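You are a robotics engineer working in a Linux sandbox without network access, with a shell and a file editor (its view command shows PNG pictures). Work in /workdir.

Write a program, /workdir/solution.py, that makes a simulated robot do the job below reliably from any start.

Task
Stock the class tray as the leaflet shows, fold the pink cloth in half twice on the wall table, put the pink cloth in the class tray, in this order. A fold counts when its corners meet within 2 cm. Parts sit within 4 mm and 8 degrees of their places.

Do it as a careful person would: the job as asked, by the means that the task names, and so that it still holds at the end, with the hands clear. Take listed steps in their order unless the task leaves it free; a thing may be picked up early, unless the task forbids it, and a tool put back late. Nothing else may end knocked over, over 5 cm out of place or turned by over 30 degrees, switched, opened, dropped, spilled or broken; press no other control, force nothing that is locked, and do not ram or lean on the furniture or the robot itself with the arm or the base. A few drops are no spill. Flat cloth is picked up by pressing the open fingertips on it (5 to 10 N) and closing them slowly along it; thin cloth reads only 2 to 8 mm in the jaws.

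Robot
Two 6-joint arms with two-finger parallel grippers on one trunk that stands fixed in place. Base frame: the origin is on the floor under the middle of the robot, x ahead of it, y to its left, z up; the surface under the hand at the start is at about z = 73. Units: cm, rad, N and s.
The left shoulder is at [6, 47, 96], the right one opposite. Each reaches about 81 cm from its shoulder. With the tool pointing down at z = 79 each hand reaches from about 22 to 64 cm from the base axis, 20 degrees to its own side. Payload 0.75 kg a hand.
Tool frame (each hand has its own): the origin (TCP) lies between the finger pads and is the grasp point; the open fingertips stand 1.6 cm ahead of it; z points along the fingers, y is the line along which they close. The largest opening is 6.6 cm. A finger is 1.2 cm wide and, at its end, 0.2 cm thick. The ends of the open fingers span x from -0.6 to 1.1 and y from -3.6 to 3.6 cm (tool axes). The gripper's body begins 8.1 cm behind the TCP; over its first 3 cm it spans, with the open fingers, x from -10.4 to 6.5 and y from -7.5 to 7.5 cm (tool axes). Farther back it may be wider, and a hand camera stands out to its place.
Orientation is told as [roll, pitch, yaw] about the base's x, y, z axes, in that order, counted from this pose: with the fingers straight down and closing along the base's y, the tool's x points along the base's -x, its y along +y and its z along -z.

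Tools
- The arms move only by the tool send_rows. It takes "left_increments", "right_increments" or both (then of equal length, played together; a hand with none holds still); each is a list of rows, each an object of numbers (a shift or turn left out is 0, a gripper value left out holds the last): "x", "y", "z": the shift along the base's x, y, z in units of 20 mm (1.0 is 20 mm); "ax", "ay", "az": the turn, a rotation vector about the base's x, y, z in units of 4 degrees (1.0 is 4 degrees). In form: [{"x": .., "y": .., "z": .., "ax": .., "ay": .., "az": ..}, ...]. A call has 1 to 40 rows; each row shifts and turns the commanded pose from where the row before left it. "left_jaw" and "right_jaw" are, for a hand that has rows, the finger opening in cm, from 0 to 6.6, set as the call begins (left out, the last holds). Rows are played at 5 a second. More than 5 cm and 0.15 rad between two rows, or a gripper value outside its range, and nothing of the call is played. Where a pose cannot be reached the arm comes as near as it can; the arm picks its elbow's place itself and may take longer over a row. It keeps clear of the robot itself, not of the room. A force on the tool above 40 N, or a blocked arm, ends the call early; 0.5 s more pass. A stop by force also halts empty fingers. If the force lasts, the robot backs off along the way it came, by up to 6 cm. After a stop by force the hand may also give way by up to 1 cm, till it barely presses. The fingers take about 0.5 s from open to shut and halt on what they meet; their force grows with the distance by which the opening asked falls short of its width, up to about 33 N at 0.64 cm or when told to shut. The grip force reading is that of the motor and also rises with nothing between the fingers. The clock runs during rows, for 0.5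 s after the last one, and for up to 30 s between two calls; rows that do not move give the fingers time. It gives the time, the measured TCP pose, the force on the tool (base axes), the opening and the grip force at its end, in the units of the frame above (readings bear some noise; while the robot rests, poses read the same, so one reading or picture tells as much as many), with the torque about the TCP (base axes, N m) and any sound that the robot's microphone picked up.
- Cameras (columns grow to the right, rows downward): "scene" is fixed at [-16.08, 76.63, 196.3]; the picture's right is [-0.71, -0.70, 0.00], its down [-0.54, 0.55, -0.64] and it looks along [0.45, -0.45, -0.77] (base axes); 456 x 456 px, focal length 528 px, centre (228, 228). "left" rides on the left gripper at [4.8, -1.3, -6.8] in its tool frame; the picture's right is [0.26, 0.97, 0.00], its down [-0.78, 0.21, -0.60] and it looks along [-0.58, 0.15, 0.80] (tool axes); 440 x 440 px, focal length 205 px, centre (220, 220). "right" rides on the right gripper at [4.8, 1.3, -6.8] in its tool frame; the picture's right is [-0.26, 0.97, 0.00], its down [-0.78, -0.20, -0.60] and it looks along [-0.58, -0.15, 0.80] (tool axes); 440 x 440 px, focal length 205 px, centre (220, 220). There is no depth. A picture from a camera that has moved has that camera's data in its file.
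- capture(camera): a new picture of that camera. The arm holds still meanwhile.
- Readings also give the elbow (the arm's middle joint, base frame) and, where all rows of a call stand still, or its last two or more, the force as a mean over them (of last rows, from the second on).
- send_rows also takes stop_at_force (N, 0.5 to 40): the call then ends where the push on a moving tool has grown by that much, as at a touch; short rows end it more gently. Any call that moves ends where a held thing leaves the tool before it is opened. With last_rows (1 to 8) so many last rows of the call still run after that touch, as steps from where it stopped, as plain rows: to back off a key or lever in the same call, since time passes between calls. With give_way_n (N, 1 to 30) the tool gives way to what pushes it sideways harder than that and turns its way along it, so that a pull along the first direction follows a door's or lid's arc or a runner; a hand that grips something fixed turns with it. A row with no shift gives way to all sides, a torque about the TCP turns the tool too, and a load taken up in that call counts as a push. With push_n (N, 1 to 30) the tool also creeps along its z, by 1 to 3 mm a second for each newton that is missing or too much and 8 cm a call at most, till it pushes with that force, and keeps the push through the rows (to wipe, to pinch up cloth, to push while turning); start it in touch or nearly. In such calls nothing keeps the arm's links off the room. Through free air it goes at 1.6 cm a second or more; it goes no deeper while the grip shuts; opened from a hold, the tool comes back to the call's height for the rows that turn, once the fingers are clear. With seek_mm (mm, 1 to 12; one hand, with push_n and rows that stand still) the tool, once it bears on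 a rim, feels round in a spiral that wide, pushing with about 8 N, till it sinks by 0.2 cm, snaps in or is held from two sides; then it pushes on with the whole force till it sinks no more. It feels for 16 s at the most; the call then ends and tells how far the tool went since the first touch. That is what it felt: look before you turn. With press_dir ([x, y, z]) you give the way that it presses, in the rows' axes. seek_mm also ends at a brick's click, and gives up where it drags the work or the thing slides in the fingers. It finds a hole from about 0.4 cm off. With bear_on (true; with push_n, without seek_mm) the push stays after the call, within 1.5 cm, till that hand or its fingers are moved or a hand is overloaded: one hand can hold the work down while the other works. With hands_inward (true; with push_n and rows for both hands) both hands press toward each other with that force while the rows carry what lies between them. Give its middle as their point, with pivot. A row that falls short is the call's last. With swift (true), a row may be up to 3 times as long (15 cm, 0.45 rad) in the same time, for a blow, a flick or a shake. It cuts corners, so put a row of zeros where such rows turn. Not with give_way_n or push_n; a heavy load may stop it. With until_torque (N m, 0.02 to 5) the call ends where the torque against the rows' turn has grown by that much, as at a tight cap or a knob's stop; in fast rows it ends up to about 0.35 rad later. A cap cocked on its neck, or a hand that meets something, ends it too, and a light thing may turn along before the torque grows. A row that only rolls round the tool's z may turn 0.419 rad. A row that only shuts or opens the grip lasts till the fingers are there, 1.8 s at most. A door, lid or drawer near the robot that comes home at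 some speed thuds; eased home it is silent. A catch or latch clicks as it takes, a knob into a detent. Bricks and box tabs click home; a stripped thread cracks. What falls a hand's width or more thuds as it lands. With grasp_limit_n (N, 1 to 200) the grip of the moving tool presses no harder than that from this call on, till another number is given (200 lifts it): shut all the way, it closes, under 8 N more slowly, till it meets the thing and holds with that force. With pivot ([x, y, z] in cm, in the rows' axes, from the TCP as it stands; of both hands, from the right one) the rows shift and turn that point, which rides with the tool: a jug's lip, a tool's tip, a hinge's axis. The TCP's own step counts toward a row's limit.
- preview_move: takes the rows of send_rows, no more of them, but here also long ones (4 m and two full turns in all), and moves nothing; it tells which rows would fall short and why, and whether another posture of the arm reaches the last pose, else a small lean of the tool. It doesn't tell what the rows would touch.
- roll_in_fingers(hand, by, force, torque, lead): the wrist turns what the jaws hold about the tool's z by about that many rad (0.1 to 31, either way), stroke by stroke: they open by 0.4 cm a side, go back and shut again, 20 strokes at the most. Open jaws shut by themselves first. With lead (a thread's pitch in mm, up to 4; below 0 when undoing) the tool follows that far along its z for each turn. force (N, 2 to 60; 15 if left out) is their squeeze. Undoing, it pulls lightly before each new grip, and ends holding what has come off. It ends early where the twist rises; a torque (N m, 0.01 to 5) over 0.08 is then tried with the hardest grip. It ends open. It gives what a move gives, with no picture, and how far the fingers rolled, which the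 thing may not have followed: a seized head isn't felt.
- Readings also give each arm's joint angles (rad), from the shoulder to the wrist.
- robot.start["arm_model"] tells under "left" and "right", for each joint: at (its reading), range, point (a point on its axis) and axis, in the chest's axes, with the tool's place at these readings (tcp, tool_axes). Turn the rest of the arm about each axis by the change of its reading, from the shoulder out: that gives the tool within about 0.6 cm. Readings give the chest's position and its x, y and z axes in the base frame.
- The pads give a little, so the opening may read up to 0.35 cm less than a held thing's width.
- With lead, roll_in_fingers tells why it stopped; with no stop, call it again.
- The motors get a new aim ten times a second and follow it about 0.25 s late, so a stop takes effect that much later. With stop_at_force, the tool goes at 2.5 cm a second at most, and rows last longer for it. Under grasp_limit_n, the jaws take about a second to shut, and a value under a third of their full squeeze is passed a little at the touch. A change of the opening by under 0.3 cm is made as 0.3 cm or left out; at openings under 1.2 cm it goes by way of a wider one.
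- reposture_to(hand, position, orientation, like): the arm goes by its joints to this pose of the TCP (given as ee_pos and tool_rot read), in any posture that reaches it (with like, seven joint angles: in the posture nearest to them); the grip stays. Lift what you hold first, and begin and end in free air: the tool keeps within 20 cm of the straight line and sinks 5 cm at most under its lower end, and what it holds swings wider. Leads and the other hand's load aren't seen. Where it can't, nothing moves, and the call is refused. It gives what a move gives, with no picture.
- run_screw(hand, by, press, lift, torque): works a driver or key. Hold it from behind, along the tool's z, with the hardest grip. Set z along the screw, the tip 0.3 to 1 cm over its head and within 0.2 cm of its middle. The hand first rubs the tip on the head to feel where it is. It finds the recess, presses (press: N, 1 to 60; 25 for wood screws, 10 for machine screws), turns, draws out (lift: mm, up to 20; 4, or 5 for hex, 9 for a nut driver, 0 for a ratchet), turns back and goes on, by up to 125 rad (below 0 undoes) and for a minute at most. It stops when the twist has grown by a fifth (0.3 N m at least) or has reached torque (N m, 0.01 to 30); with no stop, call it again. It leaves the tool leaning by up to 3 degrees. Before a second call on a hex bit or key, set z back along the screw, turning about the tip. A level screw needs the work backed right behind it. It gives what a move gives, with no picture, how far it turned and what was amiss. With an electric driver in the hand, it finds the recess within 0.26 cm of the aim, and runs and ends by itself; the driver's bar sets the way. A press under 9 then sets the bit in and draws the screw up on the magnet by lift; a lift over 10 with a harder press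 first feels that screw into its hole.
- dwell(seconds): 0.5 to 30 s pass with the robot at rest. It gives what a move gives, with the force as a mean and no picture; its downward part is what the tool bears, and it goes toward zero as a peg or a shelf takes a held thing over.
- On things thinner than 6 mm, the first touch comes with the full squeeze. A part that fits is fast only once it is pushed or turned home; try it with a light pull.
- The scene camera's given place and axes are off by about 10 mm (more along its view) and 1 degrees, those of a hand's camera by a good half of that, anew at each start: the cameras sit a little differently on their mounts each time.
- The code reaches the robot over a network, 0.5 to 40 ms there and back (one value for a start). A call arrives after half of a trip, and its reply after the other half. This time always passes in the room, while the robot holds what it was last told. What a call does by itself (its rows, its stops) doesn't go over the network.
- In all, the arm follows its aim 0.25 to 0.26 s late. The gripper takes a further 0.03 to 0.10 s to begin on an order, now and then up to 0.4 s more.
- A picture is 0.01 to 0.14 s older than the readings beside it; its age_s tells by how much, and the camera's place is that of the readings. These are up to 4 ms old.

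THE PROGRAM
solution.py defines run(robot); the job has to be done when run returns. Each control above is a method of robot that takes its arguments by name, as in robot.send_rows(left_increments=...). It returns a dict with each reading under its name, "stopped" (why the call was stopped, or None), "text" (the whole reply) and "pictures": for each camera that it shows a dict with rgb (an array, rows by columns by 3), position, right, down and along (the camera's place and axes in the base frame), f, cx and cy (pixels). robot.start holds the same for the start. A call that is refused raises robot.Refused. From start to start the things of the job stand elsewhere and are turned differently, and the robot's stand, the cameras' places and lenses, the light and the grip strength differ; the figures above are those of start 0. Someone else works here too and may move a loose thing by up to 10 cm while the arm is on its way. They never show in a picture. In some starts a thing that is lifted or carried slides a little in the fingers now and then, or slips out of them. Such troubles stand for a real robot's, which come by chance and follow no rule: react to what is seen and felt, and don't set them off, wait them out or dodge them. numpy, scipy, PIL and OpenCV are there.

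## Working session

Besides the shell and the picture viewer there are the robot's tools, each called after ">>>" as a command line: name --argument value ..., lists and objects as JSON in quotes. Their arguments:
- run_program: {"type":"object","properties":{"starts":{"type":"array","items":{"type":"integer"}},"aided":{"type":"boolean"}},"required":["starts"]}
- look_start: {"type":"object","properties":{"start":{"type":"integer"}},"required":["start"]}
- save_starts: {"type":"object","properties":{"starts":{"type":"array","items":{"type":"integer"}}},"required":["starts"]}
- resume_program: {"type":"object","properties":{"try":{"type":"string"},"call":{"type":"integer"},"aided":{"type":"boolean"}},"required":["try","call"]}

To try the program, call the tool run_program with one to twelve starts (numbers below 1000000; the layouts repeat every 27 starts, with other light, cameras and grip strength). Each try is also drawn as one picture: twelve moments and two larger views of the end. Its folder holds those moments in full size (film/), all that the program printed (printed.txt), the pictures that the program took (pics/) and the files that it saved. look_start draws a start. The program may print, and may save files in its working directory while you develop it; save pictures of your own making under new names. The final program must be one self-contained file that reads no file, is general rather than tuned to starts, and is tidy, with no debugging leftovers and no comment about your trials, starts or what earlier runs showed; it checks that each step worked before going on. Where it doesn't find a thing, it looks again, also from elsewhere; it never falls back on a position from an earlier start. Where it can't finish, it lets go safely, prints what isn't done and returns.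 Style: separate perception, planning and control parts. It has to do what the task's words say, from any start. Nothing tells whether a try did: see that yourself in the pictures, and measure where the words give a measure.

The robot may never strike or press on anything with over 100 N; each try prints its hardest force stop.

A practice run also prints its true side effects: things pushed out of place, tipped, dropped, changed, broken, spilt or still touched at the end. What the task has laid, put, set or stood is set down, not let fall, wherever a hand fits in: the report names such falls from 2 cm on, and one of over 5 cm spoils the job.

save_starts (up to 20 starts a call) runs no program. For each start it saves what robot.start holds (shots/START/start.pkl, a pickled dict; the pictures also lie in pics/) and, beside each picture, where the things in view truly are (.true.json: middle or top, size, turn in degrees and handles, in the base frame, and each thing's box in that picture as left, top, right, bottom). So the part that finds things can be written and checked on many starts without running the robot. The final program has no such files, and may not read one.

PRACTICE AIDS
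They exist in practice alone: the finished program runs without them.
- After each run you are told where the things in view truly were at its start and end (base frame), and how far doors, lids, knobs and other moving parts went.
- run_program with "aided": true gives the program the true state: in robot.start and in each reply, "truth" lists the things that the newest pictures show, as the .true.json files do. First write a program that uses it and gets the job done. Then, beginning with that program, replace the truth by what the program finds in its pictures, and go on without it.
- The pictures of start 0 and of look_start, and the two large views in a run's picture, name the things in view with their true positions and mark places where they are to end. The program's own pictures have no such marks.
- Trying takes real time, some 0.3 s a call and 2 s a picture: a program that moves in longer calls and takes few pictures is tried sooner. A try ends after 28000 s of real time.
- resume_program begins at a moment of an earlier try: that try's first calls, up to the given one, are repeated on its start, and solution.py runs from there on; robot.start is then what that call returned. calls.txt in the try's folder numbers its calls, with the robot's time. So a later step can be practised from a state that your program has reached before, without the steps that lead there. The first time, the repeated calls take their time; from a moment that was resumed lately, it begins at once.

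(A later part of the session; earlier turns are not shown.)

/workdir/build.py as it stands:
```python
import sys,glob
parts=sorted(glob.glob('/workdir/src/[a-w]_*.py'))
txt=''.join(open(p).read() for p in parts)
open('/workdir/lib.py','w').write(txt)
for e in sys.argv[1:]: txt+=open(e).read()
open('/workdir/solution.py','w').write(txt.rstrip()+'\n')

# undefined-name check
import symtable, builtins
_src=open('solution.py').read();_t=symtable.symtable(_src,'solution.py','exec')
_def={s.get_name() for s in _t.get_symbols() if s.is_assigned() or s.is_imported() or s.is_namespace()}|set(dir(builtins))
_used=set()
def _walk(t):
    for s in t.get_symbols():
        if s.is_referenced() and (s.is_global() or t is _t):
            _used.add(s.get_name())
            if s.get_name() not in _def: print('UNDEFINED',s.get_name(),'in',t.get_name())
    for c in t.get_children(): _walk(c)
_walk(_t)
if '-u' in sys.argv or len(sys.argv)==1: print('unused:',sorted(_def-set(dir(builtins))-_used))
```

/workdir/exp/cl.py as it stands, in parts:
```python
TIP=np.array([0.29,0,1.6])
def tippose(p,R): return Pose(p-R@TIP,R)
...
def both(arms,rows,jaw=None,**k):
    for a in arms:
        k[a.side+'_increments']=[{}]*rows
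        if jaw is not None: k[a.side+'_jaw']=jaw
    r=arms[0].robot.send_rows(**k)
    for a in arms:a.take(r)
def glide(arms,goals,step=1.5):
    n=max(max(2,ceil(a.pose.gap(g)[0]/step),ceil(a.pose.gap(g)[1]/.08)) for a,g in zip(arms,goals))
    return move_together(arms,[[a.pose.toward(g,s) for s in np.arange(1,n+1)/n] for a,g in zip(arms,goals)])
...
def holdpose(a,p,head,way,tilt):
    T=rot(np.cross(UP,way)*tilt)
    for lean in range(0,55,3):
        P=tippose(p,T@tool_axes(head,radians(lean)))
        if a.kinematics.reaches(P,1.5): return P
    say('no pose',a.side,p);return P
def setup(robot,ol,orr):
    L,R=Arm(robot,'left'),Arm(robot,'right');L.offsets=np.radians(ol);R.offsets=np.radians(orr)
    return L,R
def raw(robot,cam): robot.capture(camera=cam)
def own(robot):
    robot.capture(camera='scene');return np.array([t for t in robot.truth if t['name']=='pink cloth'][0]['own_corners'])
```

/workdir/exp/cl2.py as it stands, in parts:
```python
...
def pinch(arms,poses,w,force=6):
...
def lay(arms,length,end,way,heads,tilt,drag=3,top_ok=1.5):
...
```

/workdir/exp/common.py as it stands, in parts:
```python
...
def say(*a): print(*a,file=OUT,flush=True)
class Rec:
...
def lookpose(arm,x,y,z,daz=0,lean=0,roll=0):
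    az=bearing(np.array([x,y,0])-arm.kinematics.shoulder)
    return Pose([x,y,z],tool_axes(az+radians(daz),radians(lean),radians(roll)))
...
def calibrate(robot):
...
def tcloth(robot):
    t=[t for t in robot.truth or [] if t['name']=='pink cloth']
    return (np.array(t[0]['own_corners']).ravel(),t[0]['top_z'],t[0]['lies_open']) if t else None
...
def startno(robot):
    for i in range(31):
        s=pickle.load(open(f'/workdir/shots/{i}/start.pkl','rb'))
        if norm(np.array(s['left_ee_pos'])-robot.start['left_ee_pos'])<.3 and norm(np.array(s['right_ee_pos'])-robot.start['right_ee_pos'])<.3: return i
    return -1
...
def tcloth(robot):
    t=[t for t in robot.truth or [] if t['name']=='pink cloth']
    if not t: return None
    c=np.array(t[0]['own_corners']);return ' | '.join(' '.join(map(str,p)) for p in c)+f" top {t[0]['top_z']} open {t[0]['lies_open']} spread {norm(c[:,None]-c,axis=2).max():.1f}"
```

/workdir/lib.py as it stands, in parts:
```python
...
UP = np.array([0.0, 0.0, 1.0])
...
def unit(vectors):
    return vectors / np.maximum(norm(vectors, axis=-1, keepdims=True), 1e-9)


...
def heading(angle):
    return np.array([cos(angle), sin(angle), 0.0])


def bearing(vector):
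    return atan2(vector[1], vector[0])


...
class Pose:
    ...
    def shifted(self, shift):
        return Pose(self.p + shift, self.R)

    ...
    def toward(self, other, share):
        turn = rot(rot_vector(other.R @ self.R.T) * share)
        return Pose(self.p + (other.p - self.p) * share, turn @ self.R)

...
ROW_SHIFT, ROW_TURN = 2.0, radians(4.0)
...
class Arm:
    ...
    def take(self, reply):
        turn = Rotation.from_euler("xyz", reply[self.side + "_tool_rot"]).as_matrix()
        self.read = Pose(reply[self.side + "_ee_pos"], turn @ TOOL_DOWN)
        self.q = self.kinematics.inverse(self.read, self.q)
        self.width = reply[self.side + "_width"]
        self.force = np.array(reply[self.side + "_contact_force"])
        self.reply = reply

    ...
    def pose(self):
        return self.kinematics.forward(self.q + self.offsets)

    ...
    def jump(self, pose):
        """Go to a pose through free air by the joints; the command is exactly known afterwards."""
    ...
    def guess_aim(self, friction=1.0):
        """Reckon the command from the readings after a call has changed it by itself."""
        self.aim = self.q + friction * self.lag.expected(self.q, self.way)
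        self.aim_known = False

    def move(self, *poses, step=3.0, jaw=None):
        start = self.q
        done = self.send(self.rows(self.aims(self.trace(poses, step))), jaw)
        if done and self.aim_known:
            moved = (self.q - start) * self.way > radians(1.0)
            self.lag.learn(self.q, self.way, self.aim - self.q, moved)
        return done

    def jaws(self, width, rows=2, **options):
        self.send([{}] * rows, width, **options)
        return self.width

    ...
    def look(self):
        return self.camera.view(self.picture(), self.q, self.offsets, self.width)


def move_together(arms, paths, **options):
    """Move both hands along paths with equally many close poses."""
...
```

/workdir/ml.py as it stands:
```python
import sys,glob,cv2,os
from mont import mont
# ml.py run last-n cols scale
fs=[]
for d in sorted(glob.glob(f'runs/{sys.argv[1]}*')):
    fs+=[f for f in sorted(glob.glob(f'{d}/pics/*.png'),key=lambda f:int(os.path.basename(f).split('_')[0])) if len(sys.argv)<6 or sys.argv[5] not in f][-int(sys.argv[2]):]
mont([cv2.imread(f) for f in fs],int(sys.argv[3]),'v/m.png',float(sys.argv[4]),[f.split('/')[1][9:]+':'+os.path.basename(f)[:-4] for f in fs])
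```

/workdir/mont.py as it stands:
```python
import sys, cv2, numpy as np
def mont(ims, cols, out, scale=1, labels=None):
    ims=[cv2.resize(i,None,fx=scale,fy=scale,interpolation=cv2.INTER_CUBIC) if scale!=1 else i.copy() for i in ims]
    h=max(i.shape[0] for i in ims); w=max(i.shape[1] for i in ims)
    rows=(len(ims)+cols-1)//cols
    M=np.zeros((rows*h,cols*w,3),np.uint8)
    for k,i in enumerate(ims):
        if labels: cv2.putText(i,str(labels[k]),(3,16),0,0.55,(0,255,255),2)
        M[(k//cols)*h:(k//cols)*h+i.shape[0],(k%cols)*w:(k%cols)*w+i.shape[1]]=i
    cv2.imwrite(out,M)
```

View /workdir/v/m.png

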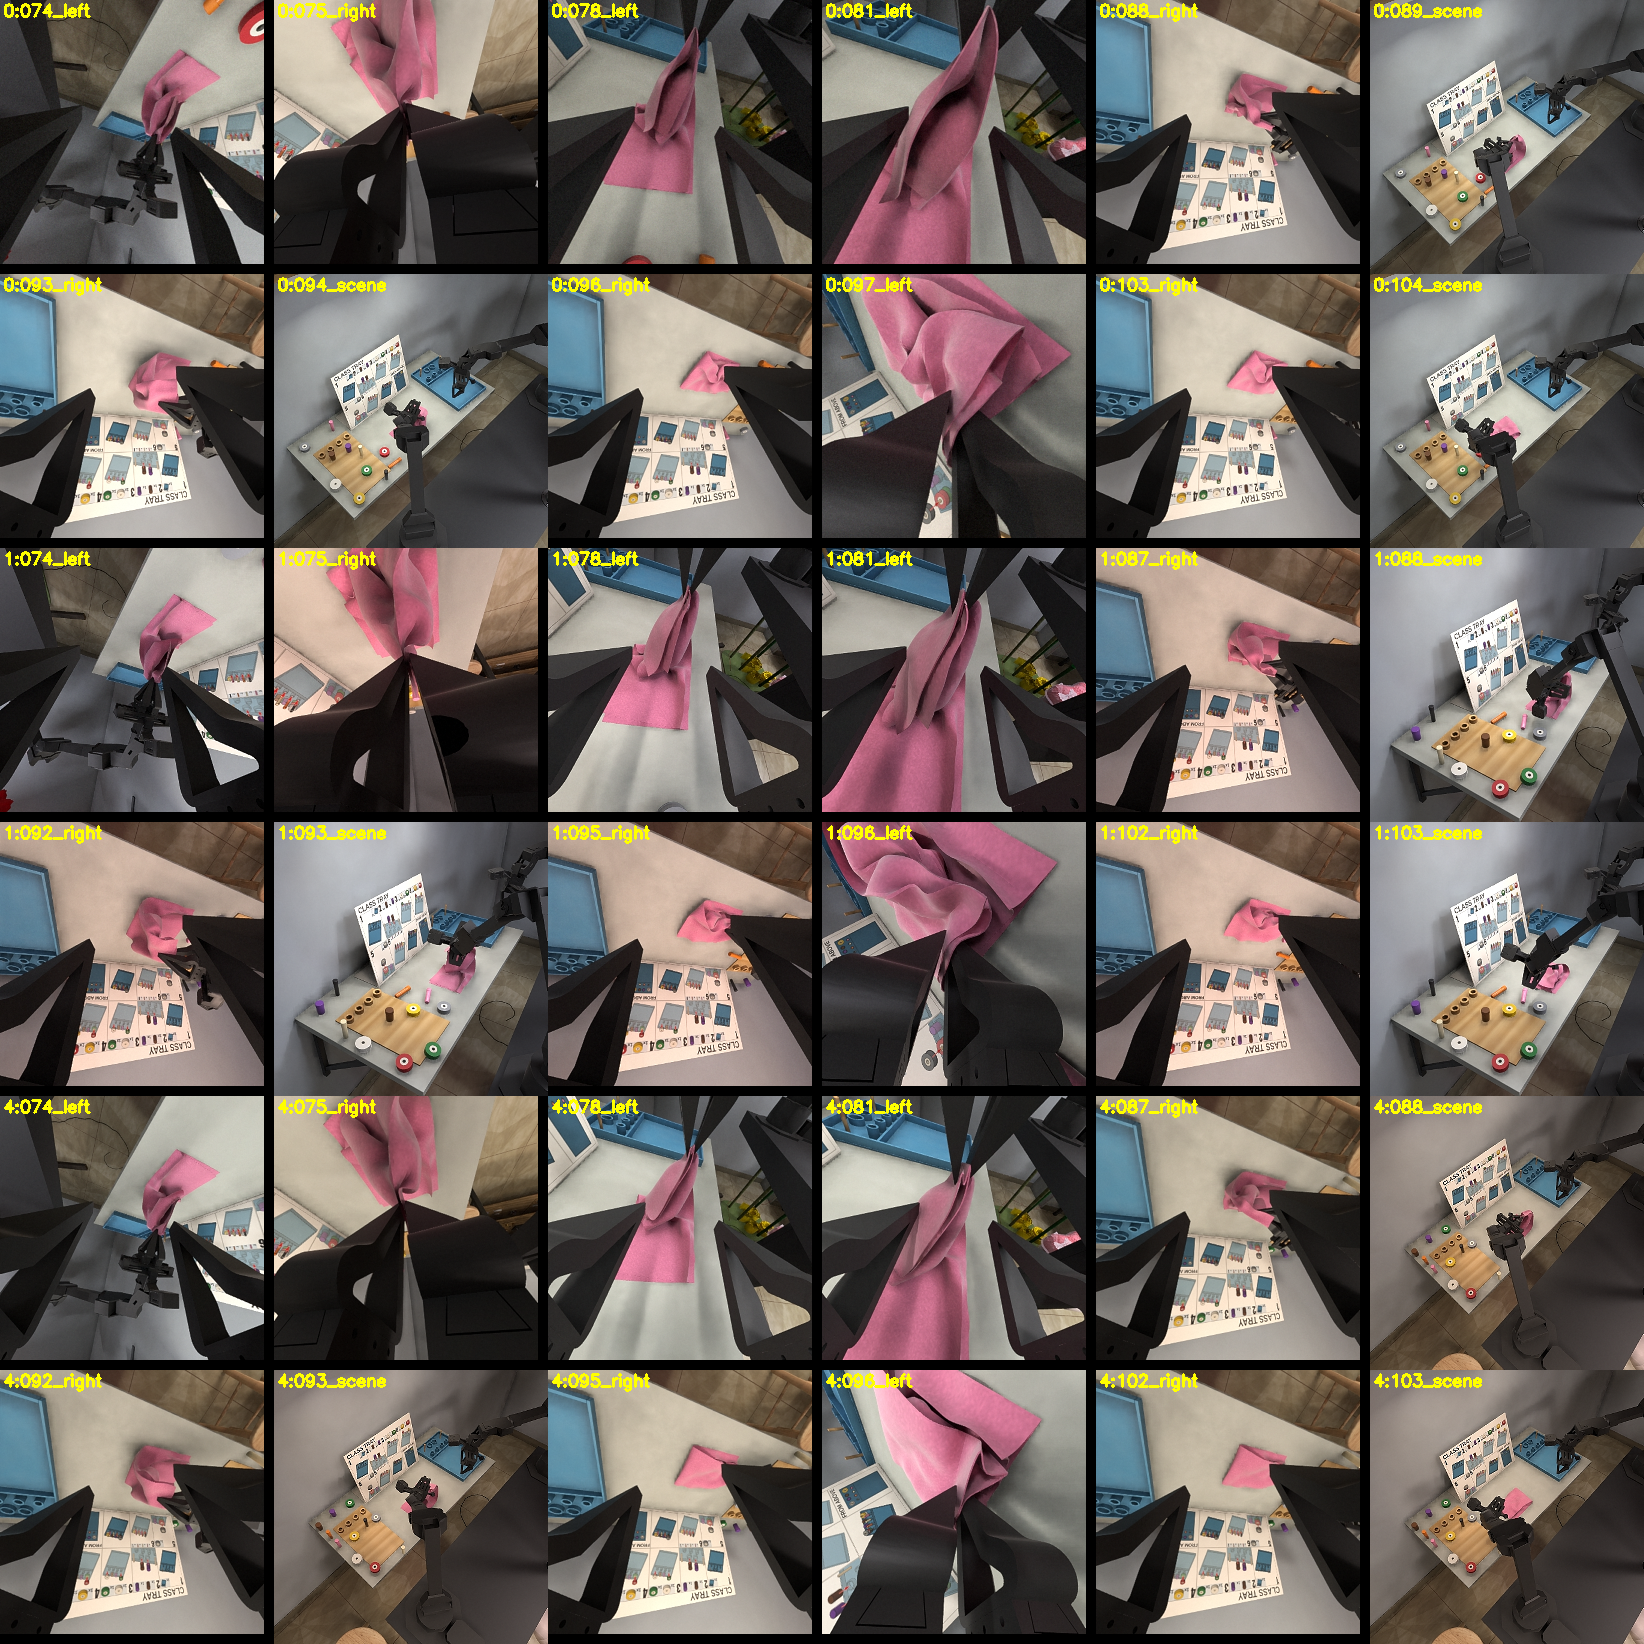

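```bash
cd /workdir; cat exp/p2.py exp/p3.py; ls runs | head -40; for d in runs/009_start2 runs/010* runs/011*; do echo $d; cut -c1-220 $d/out.txt | tail -n 14; done
```

```text
def setup(robot,ol,orr):
    L,R=Arm(robot,'left'),Arm(robot,'right');L.offsets=np.radians(ol);R.offsets=np.radians(orr)
    return L,R
def raw(robot,cam): robot.capture(camera=cam)
def test(a,g,head,w,force,roll=0,lift=4,limit=6):
    robot=a.robot;Rt=fitpose(a,g,head,roll=roll);P=tippose(g,Rt)
    a.move(P.shifted(UP*3),jaw=w);a.move(P.shifted(UP*.5),step=1)
    both([a],3,push_n=force,press_dir=[0,0,-1]);p0=a.pose;f0=a.force[2];tq=np.array(a.reply[a.side+'_torque'])
    both([a],14,0,push_n=force,press_dir=[0,0,-1],grasp_limit_n=limit);w1=a.width;both([a],2,0,grasp_limit_n=200)
    p1=a.pose;w2=a.width
    glide([a],[a.pose.shifted(UP*lift)],1);a.guess_aim();raw(robot,a.side)
    say(f'w{w} f{force} lean {degrees(angle_between(Rt[:,2],-UP)):.0f} fz {f0} tilt {degrees(p0.R[2,1]):.2f} {degrees(p1.R[2,1]):.2f} d',p0.p-P.p,p1.p-P.p,'widths',w1,w2,a.width,a.reply[a.side+'_gripper_force'],tcloth(robot))
    a.move(P.shifted(UP*.8),step=1);a.jaws(w,3);a.move(P.shifted(UP*4))
def run(robot):
    robot=Rec(robot)
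    L,R=setup(robot,[0.52,0.28,-0.52,-2.22,1.46,0.],[0.99,0.41,-0.41,-0.8,-2.05,1.84])
    L.jump(Pose([32,45,100],tool_axes(0)));R.jump(Pose([36,-20,90],tool_axes(0)))
    yaw=radians(9)
    test(R,np.array([43.9,-5,73.2]),yaw,6.6,8)
    test(R,np.array([43.9,-5,73.2]),yaw,6.6,14)
    test(R,np.array([45.9,-6,73.2]),yaw+pi/2,5,14)
    L.move(Pose([40,20,85],tool_axes(0)))
    test(L,np.array([39.9,17,73.2]),yaw,5,20)
    test(L,np.array([39.9,17,73.2]),yaw,6.6,5)
    test(L,np.array([39.9,17,73.2]),yaw,6.6,10,limit=30)
def test(a,y,w,dout,h,force,lift=4):
    robot=a.robot;c=own(robot);e=np.interp(y,[c[1,1],c[0,1]],[c[1,0],c[0,0]]);g=np.array([e+dout-w/2,y,73.1])
    P=holdpose(a,g,a.kinematics.sign*pi/2,heading(0),h/w)
    say('tilt sign',(P([0,w/2,1.6])-P([0,-w/2,1.6])))
    a.move(P.shifted(UP*3),jaw=w);a.move(P.shifted(UP*.5),step=1)
    both([a],3,push_n=force,press_dir=[0,0,-1]);p0=a.pose;f0=a.force[2];raw(robot,a.side)
    both([a],12,0,push_n=force,press_dir=[0,0,-1],grasp_limit_n=6);w1=a.width;f1=a.reply[a.side+'_gripper_force'];both([a],3,0,grasp_limit_n=200)
    p1=a.pose;w2=a.width;raw(robot,a.side)
    glide([a],[a.pose.shifted(UP*lift)],1);a.guess_aim();raw(robot,a.side)
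    say(f'w{w} f{force} fz {f0} tilt {degrees(P.R[2,1]):.2f} {degrees(p0.R[2,1]):.2f} {degrees(p1.R[2,1]):.2f} d',p0.p-P.p,p1.p-P.p,'widths',w1,f1,w2,a.width,a.reply[a.side+'_gripper_force'],tcloth(robot))
    a.move(P.shifted(UP*.8+[1,0,0]),step=1);a.jaws(2,3);a.move(P.shifted(UP*.8+[4,0,0]),P.shifted(UP*6+[3,0,0]))
def run(robot):
    robot=Rec(robot)
    L,R=setup(robot,[-0.43,-0.14,0.,1.54,0.5,3.94],[-0.22,0.12,-0.42,0.66,0.89,0.75])
    L.jump(Pose([40,25,90],tool_axes(-1)));R.jump(Pose([40,-20,90],tool_axes(1)))
    test(L,16,4,.7,.25,8);test(L,7,4,.7,.5,8);park(L)
    test(R,-11,3,.5,.3,10);test(R,-2,5.5,.7,.3,10)
003_start0
004_start0
004_start1
004_start3
004_start6
005_start0
005_start1
006_start0
006_start1
006_start2
006_start4
007_start0
007_start1
007_start2
007_start4
008_start0
008_start1
008_start2
008_start4
009_start0
009_start1
009_start2
009_start4
010_start2
011_start2
012_start0
012_start1
012_start2
012_start4
012_start5
012_start7
013_start0
014_start0
014_start2
014_start4
015_start0
016_start4
017_start1
017_start23
017_start25
runs/009_start2
hang 48 50.4 25.4 76.0 | 48.6 -7.9 75.9 | 49.1 -7.9 76.2 | 52.0 24.6 76.1 top 89.7 open 0.14 spread 33.3
half 54 33.0 22.4 73.1 | 38.5 -11.1 73.1 | 39.4 -10.8 73.1 | 33.5 21.9 73.1 top 83.7 open 0.3 spread 33.9
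down 58 36.9 22.8 73.1 | 43.0 -10.5 73.2 | 43.8 -10.3 73.1 | 37.5 22.3 73.1 top 76.5 open 0.48 spread 33.9
[(array([-0.07, -0.09,  0.25]), 0.17), (array([-0.05,  0.02,  0.4 ]), 0.19)]
laid 62 36.9 22.8 73.1 | 42.0 -10.8 73.2 | 43.0 -10.6 73.1 | 37.5 22.3 73.1 top 74.4 open 0.51 spread 34.0
strip [ 41.26 -10.87  55.31  -7.8   50.69  24.88  36.62  23.11] [34.29 14.38 33.   14.17]
pressed [(array([-0.02, -0.04,  0.19]), np.float64(6.3)), (array([-0.02,  0.28,  0.44]), np.float64(9.0))]
shut [(array([ 0.24, -0.26,  0.15]), 0.22, 32.9), (array([0.37, 0.67, 0.43]), 0.19, 33.1)]
lift [(0.22, 33.1), (0.17, 32.7)]
hang 81 41.0 7.3 75.4 | 41.1 5.5 75.3 | 46.2 4.7 73.1 | 51.0 9.2 73.1 top 92.7 open 0.11 spread 10.8
half 87 40.7 11.6 73.1 | 40.2 10.7 73.1 | 46.7 8.2 73.1 | 52.7 14.1 73.2 top 86.1 open 0.18 spread 13.0
down 91 40.6 11.5 73.1 | 40.2 10.7 73.1 | 46.7 8.2 73.1 | 52.7 14.1 73.2 top 85.6 open 0.18 spread 13.0
[(array([-1.47, 10.68, 10.38]), 0.22), (array([-1.86, 10.37,  9.46]), 0.17)]
laid 95 39.7 12.0 73.1 | 40.3 10.7 73.1 | 47.0 8.3 73.0 | 53.0 14.0 73.2 top 77.2 open 0.27 spread 13.4
runs/010_start2
runs/011_start2
w6.6 f8 lean 0 fz 7.2 tilt 0.16 0.89 d [ 0.1   0.29 -0.14] [ 0.68  0.61 -0.12] widths 1.15 0.84 0.82 22.5 35.4 20.8 73.1 | 42.1 -7.4 73.3 | 42.1 -9.2 73.1 | 37.3 21.8 73.1 top 77.0 open 0.5 spread 31.4
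w6.6 f14 lean 0 fz 10.7 tilt 0.98 1.80 d [ 0.41  0.32 -0.09] [ 1.04  0.63 -0.13] widths 1.03 0.77 0.74 21.1 35.3 20.6 73.1 | 41.7 -6.6 73.2 | 41.9 -7.7 73.1 | 37.2 21.5 73.1 top 76.3 open 0.48 spread 29.6
w5 f14 lean 3 fz 10.4 tilt -0.70 -2.27 d [ 0.2   0.21 -0.14] [ 0.78  0.77 -0.15] widths 0.91 0.29 0.24 13.8 35.4 19.3 73.1 | 42.2 -8.1 73.2 | 42.4 -8.2 73.1 | 37.3 20.2 73.1 top 77.2 open 0.44 spread 28.9
w5 f20 lean 0 fz 21.8 tilt -1.14 -2.34 d [ 0.33 -0.47  0.01] [ 0.97 -0.88 -0.03] widths 0.31 0.31 0.22 3.6 37.5 16.8 73.7 | 39.7 -12.0 73.2 | 39.7 -11.8 73.1 | 38.8 18.4 73.1 top 76.2 open 0.47 spread 30.4
w6.6 f5 lean 0 fz 7.9 tilt -0.18 -0.69 d [-0.19  0.13 -0.03] [ 0.07 -0.26 -0.04] widths 0.86 0.86 0.29 21.6 36.6 16.3 76.2 | 39.0 -9.7 73.2 | 39.0 -9.6 73.1 | 39.3 17.2 75.0 top 79.1 open 0.42 spread 27.0
w6.6 f10 lean 0 fz 13.7 tilt 0.17 -0.23 d [-0.09  0.12 -0.05] [ 0.06 -0.1  -0.06] widths 0.36 0.36 0.34 11.1 36.3 16.5 76.0 | 37.5 -6.5 73.2 | 37.7 -6.6 73.1 | 39.9 17.2 75.2 top 80.1 open 0.39 spread 24.0
```

```bash
cd /workdir; cat > exp/p7.py <<'E'
def run(robot):
    robot=Rec(robot)
    try: go(robot)
    finally: pass
def fold1(robot):
    robot.no=no=startno(robot);say(no)
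    L,R,c=calibrate(robot);arms=(L,R)
    NL,NR,FR,FL=c;yaw=bearing(FL+FR-NL-NR);ex=heading(yaw);ey=np.cross(UP,ex);w,f=6.6,7
    poses=[]
    for a,s in((L,1),(R,-1)):
        g=((NL+FL)/2 if s>0 else (NR+FR)/2)-s*ey*2.5
        P=holdpose(a,g,yaw-s*pi/2,ex,0)
        a.move(P.shifted(UP*10));poses.append(P)
    pinch(arms,poses,w,f)
    ex=heading(0);ey=np.cross(UP,ex);span=norm((L.pose(TIP)-R.pose(TIP))[:2])-.2
    mid=np.array([47,2,73.1])
    lay(arms,10.85,[mid+ey*span/2,mid-ey*span/2],ex,[-pi/2,pi/2],radians(40))
    return L,R
def trial(arms,w,force,limit,inset=5,dx=4):
    robot=arms[0].robot;c0=own(robot);poses=[]
    for a,k in zip(arms,((0,3),(1,2))):
        s=a.kinematics.sign;e=c0[list(k)];y=(e[:,1].max() if s>0 else e[:,1].min())+s*(inset-3.3+w/2)
        P=holdpose(a,np.array([e[:,0].max()+dx,y,73.2]),0,heading(0),0);poses.append(P);a.move(P.shifted(UP*3),jaw=w);a.move(P.shifted(UP*.4),step=1)
    both(arms,4,push_n=force,press_dir=[0,0,-1])
    for k in range(2):
        rows={}
        for a in arms:
            t=a.pose.R[2,1];ax=unit(a.pose.R[:,0]*[1,1,0]);v=-np.sign(np.cross(ax,a.pose.R[:,1])[2])*ax*np.clip(2*t,-.03,.03)*(abs(t)>.002)/ROW_TURN
            rows[a.side+'_increments']=[dict(ax=v[0],ay=v[1]),{},{}]
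        r=robot.send_rows(**rows,push_n=force,press_dir=[0,0,-1])
        for a in arms:a.take(r)
    fz=[a.force[2] for a in arms]
    both(arms,14,0,push_n=force,press_dir=[0,0,-1],grasp_limit_n=limit);w1=[a.width for a in arms];both(arms,3,0,grasp_limit_n=200);c1=own(robot)
    back=[a.pose for a in arms]
    glide(arms,[a.pose.shifted(UP*6) for a in arms],1);c2=own(robot)
    for a in arms:a.guess_aim();a.look()
    for i,(a,k) in enumerate(zip(arms,([0,3],[1,2]))):
        say(f'T {a.side[0]} w{w} f{force} l{limit} fz{fz[i]:.0f} wid {w1[i]} {a.width} g{a.reply[a.side+"_gripper_force"]:.0f} dy',(c1-c0)[k,1]*a.kinematics.sign,'z',c2[k,2]-73,'gap0 %.1f'%norm(c0[k[0]]-c0[k[1]]),'gap %.1f'%norm(c2[k[0]]-c2[k[1]]))
    glide(arms,[P.shifted([0,-a.kinematics.sign*2,2.5]) for P,a in zip(back,arms)],1)
    glide(arms,[P.shifted([0,-a.kinematics.sign*1.5,.3]) for P,a in zip(back,arms)],1)
    both(arms,3,push_n=force,press_dir=[0,0,-1]);both(arms,6,w,push_n=force,press_dir=[0,0,-1])
    glide(arms,[a.pose.shifted(UP*6) for a in arms],1)
    for a in arms:a.guess_aim()
def go(robot):
    L,R=fold1(robot)
    plan={0:[(6.6,5,6),(6.6,10,6),(4,5,6),(4,10,6)],1:[(6.6,10,6),(6.6,5,6),(4,10,6),(4,5,6)],4:[(4,10,6),(6.6,15,7.9),(2.5,10,6),(6.6,3,4)],7:[(6.6,15,7.9),(4,15,7.9),(6.6,8,20),(2.5,5,6)]}[robot.no]
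    for p in plan: trial((L,R),*p)
E
python build.py exp/common.py exp/cl.py exp/cl2.py exp/p7.py
```

```text
(no output)
```

>>> run_program --starts '[0,1,4,7]' --aided true

```text
start 0: the program ran to its end; ended at 190 s after 134 calls; force stops 0; side effects: none; picture: runs/022_start0/film.png
truly, at the start (base frame, cm): class tray middle [53.4, -29.7, 76.4], turned -93.0 degrees; ribbon spool middle [43.7, 37.9, 74.5], turned 152.0 degrees; ribbon spool middle [48.1, 51.1, 74.2], turned -62.0 degrees; ribbon spool middle [45.3, 25.8, 73.9], turned 90.0 degrees; ribbon spool middle [36.4, 48.5, 74.4], turned -161.0 degrees; ribbon spool middle [73.2, 49.2, 73.9], turned -35.0 degrees; stamen tube middle [35.3, 34.2, 76.4], turned -33.0 degrees; stamen tube middle [38.0, 26.5, 73.9], turned 175.0 degrees; stamen tube middle [51.9, 33.8, 77.0], turned -110.0 degrees; stamen tube middle [72.5, 34.0, 76.4], turned -66.0 degrees; tint pot middle [57.7, 36.3, 75.7], turned -70.0 degrees; tint pot middle [59.5, 43.9, 75.7], turned 123.0 degrees; pink cloth middle [49.1, 2.8, 73.1], its own corners [[35.4, 19.5, 73.1], [35.0, -13.7, 73.1], [62.6, -13.5, 73.1], [63.2, 18.7, 73.1]], 98% lying open; wall table top [56.0, 5.0, 73.0], turned -90.0 degrees; class tray top [47.6, -29.4, 73.5], turned -93.0 degrees
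truly, at the end (base frame, cm): class tray middle [53.3, -29.9, 76.4], turned -92.0 degrees; ribbon spool middle [43.7, 37.9, 74.5], turned 152.0 degrees; ribbon spool middle [48.1, 51.1, 74.2], turned -62.0 degrees; ribbon spool middle [45.3, 25.8, 73.9], turned 90.0 degrees; ribbon spool middle [36.4, 48.5, 74.4], turned -161.0 degrees; ribbon spool middle [73.2, 49.2, 73.9], turned -35.0 degrees; stamen tube middle [35.3, 34.2, 76.4], turned -33.0 degrees; stamen tube middle [38.0, 26.5, 73.9], turned 175.0 degrees; stamen tube middle [51.9, 33.8, 77.0], turned -110.0 degrees; stamen tube middle [72.5, 34.0, 76.4], turned -66.0 degrees; tint pot middle [57.7, 36.3, 75.7], turned -70.0 degrees; tint pot middle [59.5, 43.9, 75.7], turned 123.0 degrees; pink cloth middle [43.4, 2.4, 73.3], its own corners [[37.0, 18.0, 73.9], [37.8, -14.3, 73.7], [38.1, -14.7, 73.3], [36.3, 18.0, 73.7]], 47% lying open; class tray top [47.6, -29.6, 73.5], turned -92.0 degrees; parts board middle [52.2, 39.5, 74.1], turned -90.0 degrees; leaflet middle [72.6, 7.3, 87.7], turned -88.0 degrees

start 1: the program ran to its end; ended at 189 s after 134 calls; force stops 0; side effects: none; picture: runs/022_start1/film.png
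truly, at the start (base frame, cm): class tray middle [58.3, -30.8, 76.4], turned -88.0 degrees; ribbon spool middle [35.8, 43.5, 74.3], turned 88.0 degrees; ribbon spool middle [53.8, 51.9, 73.9], turned 106.0 degrees; ribbon spool middle [40.4, 51.0, 74.2], turned -170.0 degrees; ribbon spool middle [48.6, 32.9, 74.5], turned -166.0 degrees; ribbon spool middle [40.9, 26.0, 73.9], turned -171.0 degrees; stamen tube middle [75.9, 39.3, 76.4], turned 57.0 degrees; stamen tube middle [56.9, 26.5, 73.9], turned 169.0 degrees; stamen tube middle [60.5, 52.0, 76.4], turned 2.0 degrees; stamen tube middle [47.2, 26.2, 76.4], turned -57.0 degrees; tint pot middle [74.5, 48.4, 75.1], turned 117.0 degrees; tint pot middle [53.3, 39.5, 75.7], turned 139.0 degrees; pink cloth middle [51.6, 3.7, 73.1], its own corners [[36.9, 19.6, 73.1], [38.5, -13.7, 73.1], [66.3, -11.8, 73.4], [64.8, 20.3, 73.1]], 100% lying open; wall table top [56.0, 5.0, 73.0], turned -90.0 degrees; class tray top [52.6, -31.0, 73.5], turned -88.0 degrees; parts board middle [52.2, 39.5, 74.1], turned -90.0 degrees
truly, at the end (base frame, cm): class tray middle [58.3, -30.9, 76.4], turned -88.0 degrees; ribbon spool middle [35.8, 43.5, 74.3], turned 88.0 degrees; ribbon spool middle [53.8, 51.9, 73.9], turned 106.0 degrees; ribbon spool middle [40.4, 51.0, 74.2], turned -170.0 degrees; ribbon spool middle [48.6, 32.9, 74.5], turned -166.0 degrees; ribbon spool middle [40.9, 26.0, 73.9], turned -171.0 degrees; stamen tube middle [75.9, 39.3, 76.4], turned 57.0 degrees; stamen tube middle [56.9, 26.5, 73.9], turned 169.0 degrees; stamen tube middle [60.5, 52.0, 76.4], turned 2.0 degrees; stamen tube middle [47.2, 26.2, 76.4], turned -57.0 degrees; tint pot middle [74.5, 48.4, 75.1], turned 117.0 degrees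; tint pot middle [53.3, 39.5, 75.7], turned 139.0 degrees; pink cloth middle [45.3, -0.5, 73.3], its own corners [[40.5, 16.6, 73.5], [40.0, -16.4, 74.3], [36.5, -16.1, 73.1], [40.7, 16.5, 73.4]], 46% lying open; wall table top [56.0, 5.0, 73.0], turned -90.0 degrees; leaflet middle [72.0, 7.3, 87.7], turned -90.0 degrees; parts board middle [52.2, 39.5, 74.1], turned -90.0 degrees

start 4: the program ran to its end; ended at 187 s after 134 calls; force stops 0; side effects: none; picture: runs/022_start4/film.png
truly, at the start (base frame, cm): class tray middle [55.1, -29.8, 76.4], turned -89.0 degrees; ribbon spool middle [72.6, 33.5, 73.9], turned -86.0 degrees; ribbon spool middle [46.5, 51.0, 74.2], turned -174.0 degrees; ribbon spool middle [37.5, 48.3, 74.5], turned 25.0 degrees; ribbon spool middle [55.9, 44.5, 74.5], turned 57.0 degrees; ribbon spool middle [55.8, 30.5, 74.5], turned 140.0 degrees; stamen tube middle [56.1, 36.4, 77.0], turned -92.0 degrees; stamen tube middle [64.4, 52.2, 76.4], turned 81.0 degrees; stamen tube middle [33.4, 34.4, 76.4], turned 56.0 degrees; stamen tube middle [57.7, 52.2, 76.4], turned 152.0 degrees; tint pot middle [73.7, 43.4, 75.1], turned -152.0 degrees; tint pot middle [72.5, 52.7, 75.1], turned -40.0 degrees; pink cloth middle [48.2, 8.0, 73.1], its own corners [[34.5, 24.7, 73.1], [34.1, -8.5, 73.1], [61.8, -8.3, 73.1], [62.3, 23.9, 73.1]], 98% lying open; wall table top [56.0, 5.0, 73.0], turned -90.0 degrees; class tray top [49.4, -29.9, 73.5], turned -89.0 degrees
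truly, at the end (base frame, cm): class tray middle [55.6, -29.6, 76.4], turned -90.0 degrees; ribbon spool middle [72.6, 33.5, 73.9], turned -86.0 degrees; ribbon spool middle [46.5, 51.0, 74.2], turned -174.0 degrees; ribbon spool middle [37.5, 48.3, 74.5], turned 25.0 degrees; ribbon spool middle [55.9, 44.5, 74.5], turned 57.0 degrees; ribbon spool middle [55.8, 30.5, 74.5], turned 140.0 degrees; stamen tube middle [56.1, 36.4, 77.0], turned -92.0 degrees; stamen tube middle [64.4, 52.2, 76.4], turned 81.0 degrees; stamen tube middle [33.4, 34.4, 76.4], turned 56.0 degrees; stamen tube middle [57.7, 52.2, 76.4], turned 152.0 degrees; tint pot middle [73.7, 43.4, 75.1], turned -152.0 degrees; tint pot middle [72.5, 52.7, 75.1], turned -40.0 degrees; pink cloth middle [46.2, 3.0, 73.5], its own corners [[39.0, 18.0, 73.1], [40.3, -13.3, 73.7], [41.3, -13.6, 73.5], [39.2, 15.5, 73.3]], 45% lying open; class tray top [49.9, -29.6, 73.5], turned -90.0 degrees; leaflet middle [72.5, 6.7, 87.7], turned -91.0 degrees; parts board middle [52.2, 39.5, 74.1], turned -90.0 degrees

start 7: the program ran to its end; ended at 186 s after 134 calls; force stops 1, the hardest at 40 N; side effects: none; picture: runs/022_start7/film.png
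truly, at the start (base frame, cm): class tray middle [54.5, -26.7, 76.4], turned -91.0 degrees; ribbon spool middle [42.5, 40.8, 74.5], turned -166.0 degrees; ribbon spool middle [68.8, 44.5, 73.9], turned -164.0 degrees; ribbon spool middle [32.8, 49.5, 74.5], turned 48.0 degrees; ribbon spool middle [31.1, 57.0, 73.9], turned -33.0 degrees; ribbon spool middle [52.8, 47.0, 74.5], turned -5.0 degrees; stamen tube middle [53.0, 30.0, 76.4], turned -48.0 degrees; stamen tube middle [38.2, 56.5, 76.4], turned -63.0 degrees; stamen tube middle [51.9, 41.3, 77.0], turned -133.0 degrees; stamen tube middle [69.1, 54.1, 76.4], turned -60.0 degrees; tint pot middle [43.9, 56.0, 75.1], turned -10.0 degrees; tint pot middle [46.6, 31.4, 74.3], turned 5.0 degrees; pink cloth middle [42.4, 10.4, 73.1], its own corners [[28.1, 26.6, 73.1], [28.8, -6.6, 73.1], [56.5, -5.4, 73.1], [56.0, 26.7, 73.1]], 98% lying open; wall table top [51.1, 10.0, 73.0], turned -90.0 degrees; class tray top [48.8, -26.6, 73.5], turned -91.0 degrees; parts board middle [47.2, 44.5, 74.1], turned -90.0 degrees
truly, at the end (base frame, cm): class tray middle [55.4, -27.3, 76.4], turned -90.0 degrees; ribbon spool middle [42.5, 40.8, 74.5], turned -166.0 degrees; ribbon spool middle [68.8, 44.5, 73.9], turned -164.0 degrees; ribbon spool middle [32.8, 49.5, 74.5], turned 48.0 degrees; ribbon spool middle [31.1, 57.0, 73.9], turned -33.0 degrees; ribbon spool middle [52.8, 47.0, 74.5], turned -5.0 degrees; stamen tube middle [53.0, 30.0, 76.4], turned -48.0 degrees; stamen tube middle [38.2, 56.5, 76.4], turned -63.0 degrees; stamen tube middle [51.9, 41.3, 77.0], turned -133.0 degrees; stamen tube middle [69.1, 54.1, 76.4], turned -60.0 degrees; tint pot middle [43.9, 56.0, 75.1], turned -10.0 degrees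; tint pot middle [46.6, 31.4, 74.3], turned 5.0 degrees; pink cloth middle [46.5, 5.1, 73.5], its own corners [[42.4, 22.0, 73.6], [40.5, -11.1, 73.6], [40.7, -11.8, 73.6], [40.3, 20.6, 73.1]], 45% lying open; class tray top [49.7, -27.3, 73.5], turned -90.0 degrees; leaflet middle [67.4, 8.0, 87.7], turned -88.0 degrees; parts board middle [47.2, 44.5, 74.1], turned -90.0 degrees
```

```bash
cd /workdir; for d in runs/022*; do grep -E '^(T|laid|STOP)' $d/out.txt | cut -c1-150; done; python ml.py 022 8 8 0.5 scene
```

```text
laid 54 35.8 18.8 73.1 | 36.6 -14.4 73.2 | 37.5 -14.7 73.1 | 36.5 18.0 73.1 top 75.2 open 0.48 spread 33.5
T l w6.6 f5 l6 fz10 wid 0.65 0.28 g33 dy [3.8 3. ] z [3.1 2.7] gap0 1.1 gap 0.9
T r w6.6 f5 l6 fz9 wid 1.27 0.25 g33 dy [3.3 3.4] z [2.7 1.9] gap0 1.0 gap 1.9
T l w6.6 f10 l6 fz14 wid 1.52 0.28 g11 dy [3.1 1.9] z [0.1 0.1] gap0 3.0 gap 1.5
T r w6.6 f10 l6 fz12 wid 1.27 0.25 g23 dy [4.6 4.9] z [5.5 5.1] gap0 2.0 gap 1.5
T l w4 f5 l6 fz10 wid 0.22 0.19 g6 dy [2.7 2.5] z [2.9 0.7] gap0 1.1 gap 3.3
T r w4 f5 l6 fz12 wid 0.28 0.22 g33 dy [2.5 2.1] z [4.9 1.2] gap0 1.4 gap 5.4
T l w4 f10 l6 fz15 wid 0.84 0.15 g21 dy [2.4 1.6] z [2.5 0.5] gap0 1.3 gap 3.1
T r w4 f10 l6 fz14 wid 0.99 0.19 g7 dy [1.9 2.8] z [5.3 0.1] gap0 0.7 gap 5.8
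laid 54 37.0 18.6 73.1 | 37.2 -14.9 73.2 | 37.6 -15.1 73.1 | 37.7 18.0 73.1 top 74.8 open 0.48 spread 33.7
T l w6.6 f10 l6 fz13 wid 0.98 0.29 g11 dy [4.5 4.2] z [2.6 2.2] gap0 0.9 gap 1.3
T r w6.6 f10 l6 fz13 wid 1.18 0.17 g33 dy [3.9 3.5] z [1.4 0.1] gap0 0.5 gap 3.5
T l w6.6 f5 l6 fz9 wid 0.29 0.24 g33 dy [2.9 3.5] z [3.5 3.2] gap0 0.8 gap 1.2
T r w6.6 f5 l6 fz10 wid 1.04 0.25 g7 dy [3.1 4.1] z [3.4 4.9] gap0 3.0 gap 3.4
T l w4 f10 l6 fz16 wid 0.9 0.2 g11 dy [2.5 3.1] z [2.1 2.1] gap0 0.4 gap 0.5
T r w4 f10 l6 fz15 wid 1.27 0.21 g33 dy [3.  2.7] z [3.6 3.9] gap0 3.9 gap 3.6
T l w4 f5 l6 fz8 wid 0.5 0.2 g33 dy [2.  2.7] z [2.2 2.1] gap0 0.4 gap 0.5
T r w4 f5 l6 fz8 wid 0.2 0.17 g33 dy [1.1 0. ] z [2.1 0.1] gap0 4.3 gap 5.5
laid 54 36.4 18.2 73.1 | 38.1 -15.4 73.4 | 39.2 -15.1 73.1 | 37.2 17.5 73.1 top 75.1 open 0.49 spread 33.6
T l w4 f10 l6 fz15 wid 1.56 0.2 g33 dy [2.4 2.2] z [3.  2.5] gap0 1.1 gap 1.8
T r w4 f10 l6 fz13 wid 0.74 0.23 g28 dy [2.3 2.2] z [4. 4.] gap0 1.2 gap 0.7
T l w6.6 f15 l7.9 fz19 wid 1.4 0.55 g6 dy [3.  3.2] z [2.7 1.7] gap0 0.4 gap 1.6
T r w6.6 f15 l7.9 fz16 wid 0.94 0.27 g13 dy [3.2 3.2] z [2.9 2.6] gap0 0.4 gap 0.8
T l w2.5 f10 l6 fz16 wid 0.62 0.16 g33 dy [1.8 0.6] z [2.9 0.4] gap0 1.4 gap 4.5
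T r w2.5 f10 l6 fz13 wid 0.0 0.0 g10 dy [1.  1.1] z [0.3 0.1] gap0 0.9 gap 0.9
T l w6.6 f3 l4 fz7 wid 1.33 0.23 g34 dy [3.4 3.2] z [3.7 0.4] gap0 1.2 gap 4.4
T r w6.6 f3 l4 fz6 wid 0.39 0.23 g33 dy [1.9 2.6] z [3.2 0.8] gap0 1.3 gap 3.7
laid 54 35.9 18.9 73.1 | 37.2 -14.8 73.2 | 37.8 -14.4 73.1 | 36.4 18.3 73.1 top 75.2 open 0.48 spread 33.7
T l w6.6 f15 l7.9 fz17 wid 1.33 0.32 g11 dy [4.2 3.8] z [2.4 2.3] gap0 0.8 gap 0.5
T r w6.6 f15 l7.9 fz18 wid 1.12 0.29 g24 dy [3.4 3.5] z [2.  1.5] gap0 0.7 gap 2.0
T l w4 f15 l7.9 fz18 wid 0.47 0.29 g25 dy [2.  2.2] z [4.1 3.3] gap0 0.5 gap 1.2
T r w4 f15 l7.9 fz19 wid 0.68 0.25 g25 dy [ 2.5 -0.3] z [0.1 0.1] gap0 3.5 gap 0.9
T l w6.6 f8 l20 fz12 wid 0.29 0.29 g25 dy [2.9 3.7] z [4.3 4.2] gap0 0.7 gap 1.1
T r w6.6 f8 l20 fz11 wid 0.29 0.25 g25 dy [2.9 2.7] z [2.6 2.4] gap0 0.5 gap 1.5
T l w2.5 f5 l6 fz9 wid 0.14 0.14 g16 dy [1.7 1.6] z [4.  0.1] gap0 0.6 gap 4.4
T r w2.5 f5 l6 fz11 wid 0.0 0.0 g13 dy [1.5 1.4] z [0.7 0.5] gap0 0.1 gap 0.4
STOP 133 stopped in row 1 (right hand): the force on the tool passed its limit at 40 N (the readings are from after the stop); the commanded pose is n
```

```bash
cd /workdir; grep -n "" runs/022_start0/calls.txt | sed -n 50,58p | cut -c1-140; cat > exp/p8.py <<'E'
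OFFS={}
def resumed(robot):
    import re,glob
    best=None
    txt=open(glob.glob(os.getcwd().rsplit('/',1)[0]+'/'+SRC+'_'+os.getcwd().split('_')[-1]+'/out.txt')[0]).read()
    m=re.findall(r'\[([^\]]*)\]',txt[txt.index('offs'):])
    return setup(robot,*[[float(v) for v in x.split()] for x in m[:2]])
def press(arms,force):
    robot=arms[0].robot
    both(arms,4,push_n=force,press_dir=[0,0,-1])
    for k in range(2):
        rows={}
        for a in arms:
            t=a.pose.R[2,1];ax=unit(a.pose.R[:,0]*[1,1,0]);v=-np.sign(np.cross(ax,a.pose.R[:,1])[2])*ax*np.clip(2*t,-.03,.03)*(abs(t)>.002)/ROW_TURN
            rows[a.side+'_increments']=[dict(ax=v[0],ay=v[1]),{},{}]
        r=robot.send_rows(**rows,push_n=force,press_dir=[0,0,-1])
        for a in arms:a.take(r)
def grab(arms,poses,force,limit,w=6.6):
    for a,P in zip(arms,poses): a.move(P.shifted(UP*3),jaw=w);a.move(P.shifted(UP*.4),step=1)
    press(arms,force);fz=[a.force[2].item() for a in arms]
    both(arms,12,0,push_n=force,press_dir=[0,0,-1],grasp_limit_n=limit);w1=[a.width for a in arms];both(arms,3,0,grasp_limit_n=200)
    say('grab',fz,w1,[a.width for a in arms],[a.pose.p-P.p for a,P in zip(arms,poses)],[round(degrees(a.pose.R[2,1]),1) for a in arms])
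E
cat > exp/p9.py <<'E'
SRC='022'
def run(robot):
    robot=Rec(robot);L,R=resumed(robot);c=own(robot)
    g=np.array([c[:,0].mean()+6.7,c[:,1].mean(),73.2])
    L.jump(lookpose(L,33,g[1]+22,84,-15,50,0));L.jaws(6.6,1)
    P=holdpose(R,g,0,heading(0),0);R.jump(P.shifted(UP*10))
    grab([R],[P],12,20);say('shut',tcloth(robot))
    R.move(R.pose.shifted(UP*4),step=1);R.guess_aim();raw(robot,'left');say('4',R.width,tcloth(robot))
    R.move(R.pose.shifted(UP*6),step=1);raw(robot,'left');say('10',R.width,tcloth(robot))
    length=13.35;way=heading(-pi/2);drag=3;e=np.array([g[0],-8,73.1])
    A=holdpose(R,e-way*(length+drag)+UP*(length+3),0,way,0);B=holdpose(R,e+UP*1.5,0,way,radians(45))
    R.move(A,step=1);R.jaws(0,4);raw(robot,'left');say('hang',R.width,tcloth(robot))
    path=[]
    for s in np.linspace(0,1,25)[1:]:
        d=s*(length+drag);z=np.interp(d,[0,1.5,4.5,length+drag],[length+1.5,length-1.2,length-2.8,1.5])
        path.append(tippose(e-way*(length+drag-d)+UP*z,A.toward(B,s).R))
    move_together([R],[path]);raw(robot,'left');say('down',tcloth(robot))
    R.jaws(2.5,3);R.move(R.pose.shifted(way*3.5+UP*.5),step=1);R.move(R.pose.shifted(UP*8));L.move(lookpose(L,38,2,90,0,15,-30));raw(robot,'left');say('done',tcloth(robot))
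E
python build.py exp/common.py exp/cl.py exp/cl2.py exp/p8.py exp/p9.py
```

```text
50:50 78.7 s send_rows
51:51 80.0 s send_rows
52:52 80.9 s send_rows
53:53 82.3 s send_rows
54:54 82.3 s capture
55:55 82.3 s capture
56:56 86.3 s send_rows
57:57 87.8 s send_rows
58:58 91.5 s send_rows
```

>>> resume_program --try "022_start0" --call 53 --aided true

```text
start 0: the program ran to its end; ended at 127 s after 25 calls; force stops 0; side effects: none; picture: runs/023_start0/film.png
truly, at the start (base frame, cm): class tray middle [53.4, -29.7, 76.4], turned -93.0 degrees; ribbon spool middle [43.7, 37.9, 74.5], turned 152.0 degrees; ribbon spool middle [48.1, 51.1, 74.2], turned -62.0 degrees; ribbon spool middle [45.3, 25.8, 73.9], turned 90.0 degrees; ribbon spool middle [36.4, 48.5, 74.4], turned -161.0 degrees; ribbon spool middle [73.2, 49.2, 73.9], turned -35.0 degrees; stamen tube middle [35.3, 34.2, 76.4], turned -33.0 degrees; stamen tube middle [38.0, 26.5, 73.9], turned 175.0 degrees; stamen tube middle [51.9, 33.8, 77.0], turned -110.0 degrees; stamen tube middle [72.5, 34.0, 76.4], turned -66.0 degrees; tint pot middle [57.7, 36.3, 75.7], turned -70.0 degrees; tint pot middle [59.5, 43.9, 75.7], turned 123.0 degrees; pink cloth middle [49.1, 2.8, 73.1], its own corners [[35.4, 19.5, 73.1], [35.0, -13.7, 73.1], [62.6, -13.5, 73.1], [63.2, 18.7, 73.1]], 98% lying open; wall table top [56.0, 5.0, 73.0], turned -90.0 degrees; class tray top [47.6, -29.4, 73.5], turned -93.0 degrees
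truly, at the end (base frame, cm): class tray middle [53.3, -29.9, 76.4], turned -92.0 degrees; ribbon spool middle [43.7, 37.9, 74.5], turned 152.0 degrees; ribbon spool middle [48.1, 51.1, 74.2], turned -62.0 degrees; ribbon spool middle [45.3, 25.8, 73.9], turned 90.0 degrees; ribbon spool middle [36.4, 48.5, 74.4], turned -161.0 degrees; ribbon spool middle [73.2, 49.2, 73.9], turned -35.0 degrees; stamen tube middle [35.3, 34.2, 76.4], turned -33.0 degrees; stamen tube middle [38.0, 26.5, 73.9], turned 175.0 degrees; stamen tube middle [51.9, 33.8, 77.0], turned -110.0 degrees; stamen tube middle [72.5, 34.0, 76.4], turned -66.0 degrees; tint pot middle [57.7, 36.3, 75.7], turned -70.0 degrees; tint pot middle [59.5, 43.9, 75.7], turned 123.0 degrees; pink cloth middle [42.9, -2.9, 74.4], its own corners [[38.1, 4.8, 73.1], [43.4, 0.4, 73.1], [37.0, 3.8, 73.1], [39.6, 4.3, 73.1]], 19% lying open; wall table top [56.0, 5.0, 73.0], turned -90.0 degrees; class tray top [47.6, -29.6, 73.5], turned -92.0 degrees; leaflet middle [72.6, 7.3, 87.7], turned -88.0 degrees
```

>>> resume_program --try "022_start7" --call 53 --aided true

```text
start 7: the program ran to its end; ended at 120 s after 25 calls; force stops 0; side effects: none; picture: runs/024_start7/film.png
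truly, at the start (base frame, cm): class tray middle [54.5, -26.7, 76.4], turned -91.0 degrees; ribbon spool middle [42.5, 40.8, 74.5], turned -166.0 degrees; ribbon spool middle [68.8, 44.5, 73.9], turned -164.0 degrees; ribbon spool middle [32.8, 49.5, 74.5], turned 48.0 degrees; ribbon spool middle [31.1, 57.0, 73.9], turned -33.0 degrees; ribbon spool middle [52.8, 47.0, 74.5], turned -5.0 degrees; stamen tube middle [53.0, 30.0, 76.4], turned -48.0 degrees; stamen tube middle [38.2, 56.5, 76.4], turned -63.0 degrees; stamen tube middle [51.9, 41.3, 77.0], turned -133.0 degrees; stamen tube middle [69.1, 54.1, 76.4], turned -60.0 degrees; tint pot middle [43.9, 56.0, 75.1], turned -10.0 degrees; tint pot middle [46.6, 31.4, 74.3], turned 5.0 degrees; pink cloth middle [42.4, 10.4, 73.1], its own corners [[28.1, 26.6, 73.1], [28.8, -6.6, 73.1], [56.5, -5.4, 73.1], [56.0, 26.7, 73.1]], 98% lying open; wall table top [51.1, 10.0, 73.0], turned -90.0 degrees; class tray top [48.8, -26.6, 73.5], turned -91.0 degrees; parts board middle [47.2, 44.5, 74.1], turned -90.0 degrees
truly, at the end (base frame, cm): class tray middle [55.1, -26.6, 76.4], turned -91.0 degrees; ribbon spool middle [42.5, 40.8, 74.5], turned -166.0 degrees; ribbon spool middle [68.8, 44.5, 73.9], turned -164.0 degrees; ribbon spool middle [32.8, 49.5, 74.5], turned 48.0 degrees; ribbon spool middle [31.1, 57.0, 73.9], turned -33.0 degrees; ribbon spool middle [52.8, 47.0, 74.5], turned -5.0 degrees; stamen tube middle [53.0, 30.0, 76.4], turned -48.0 degrees; stamen tube middle [38.2, 56.5, 76.4], turned -63.0 degrees; stamen tube middle [51.9, 41.3, 77.0], turned -133.0 degrees; stamen tube middle [69.1, 54.1, 76.4], turned -60.0 degrees; tint pot middle [43.9, 56.0, 75.1], turned -10.0 degrees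; tint pot middle [46.6, 31.4, 74.3], turned 5.0 degrees; pink cloth middle [43.8, -2.3, 74.4], its own corners [[40.9, 4.8, 73.1], [48.6, -3.8, 73.2], [50.3, -0.1, 73.1], [41.9, 1.8, 73.0]], 20% lying open; wall table top [51.1, 10.0, 73.0], turned -90.0 degrees; class tray top [49.4, -26.5, 73.5], turned -91.0 degrees; leaflet middle [67.4, 8.0, 87.7], turned -88.0 degrees
```

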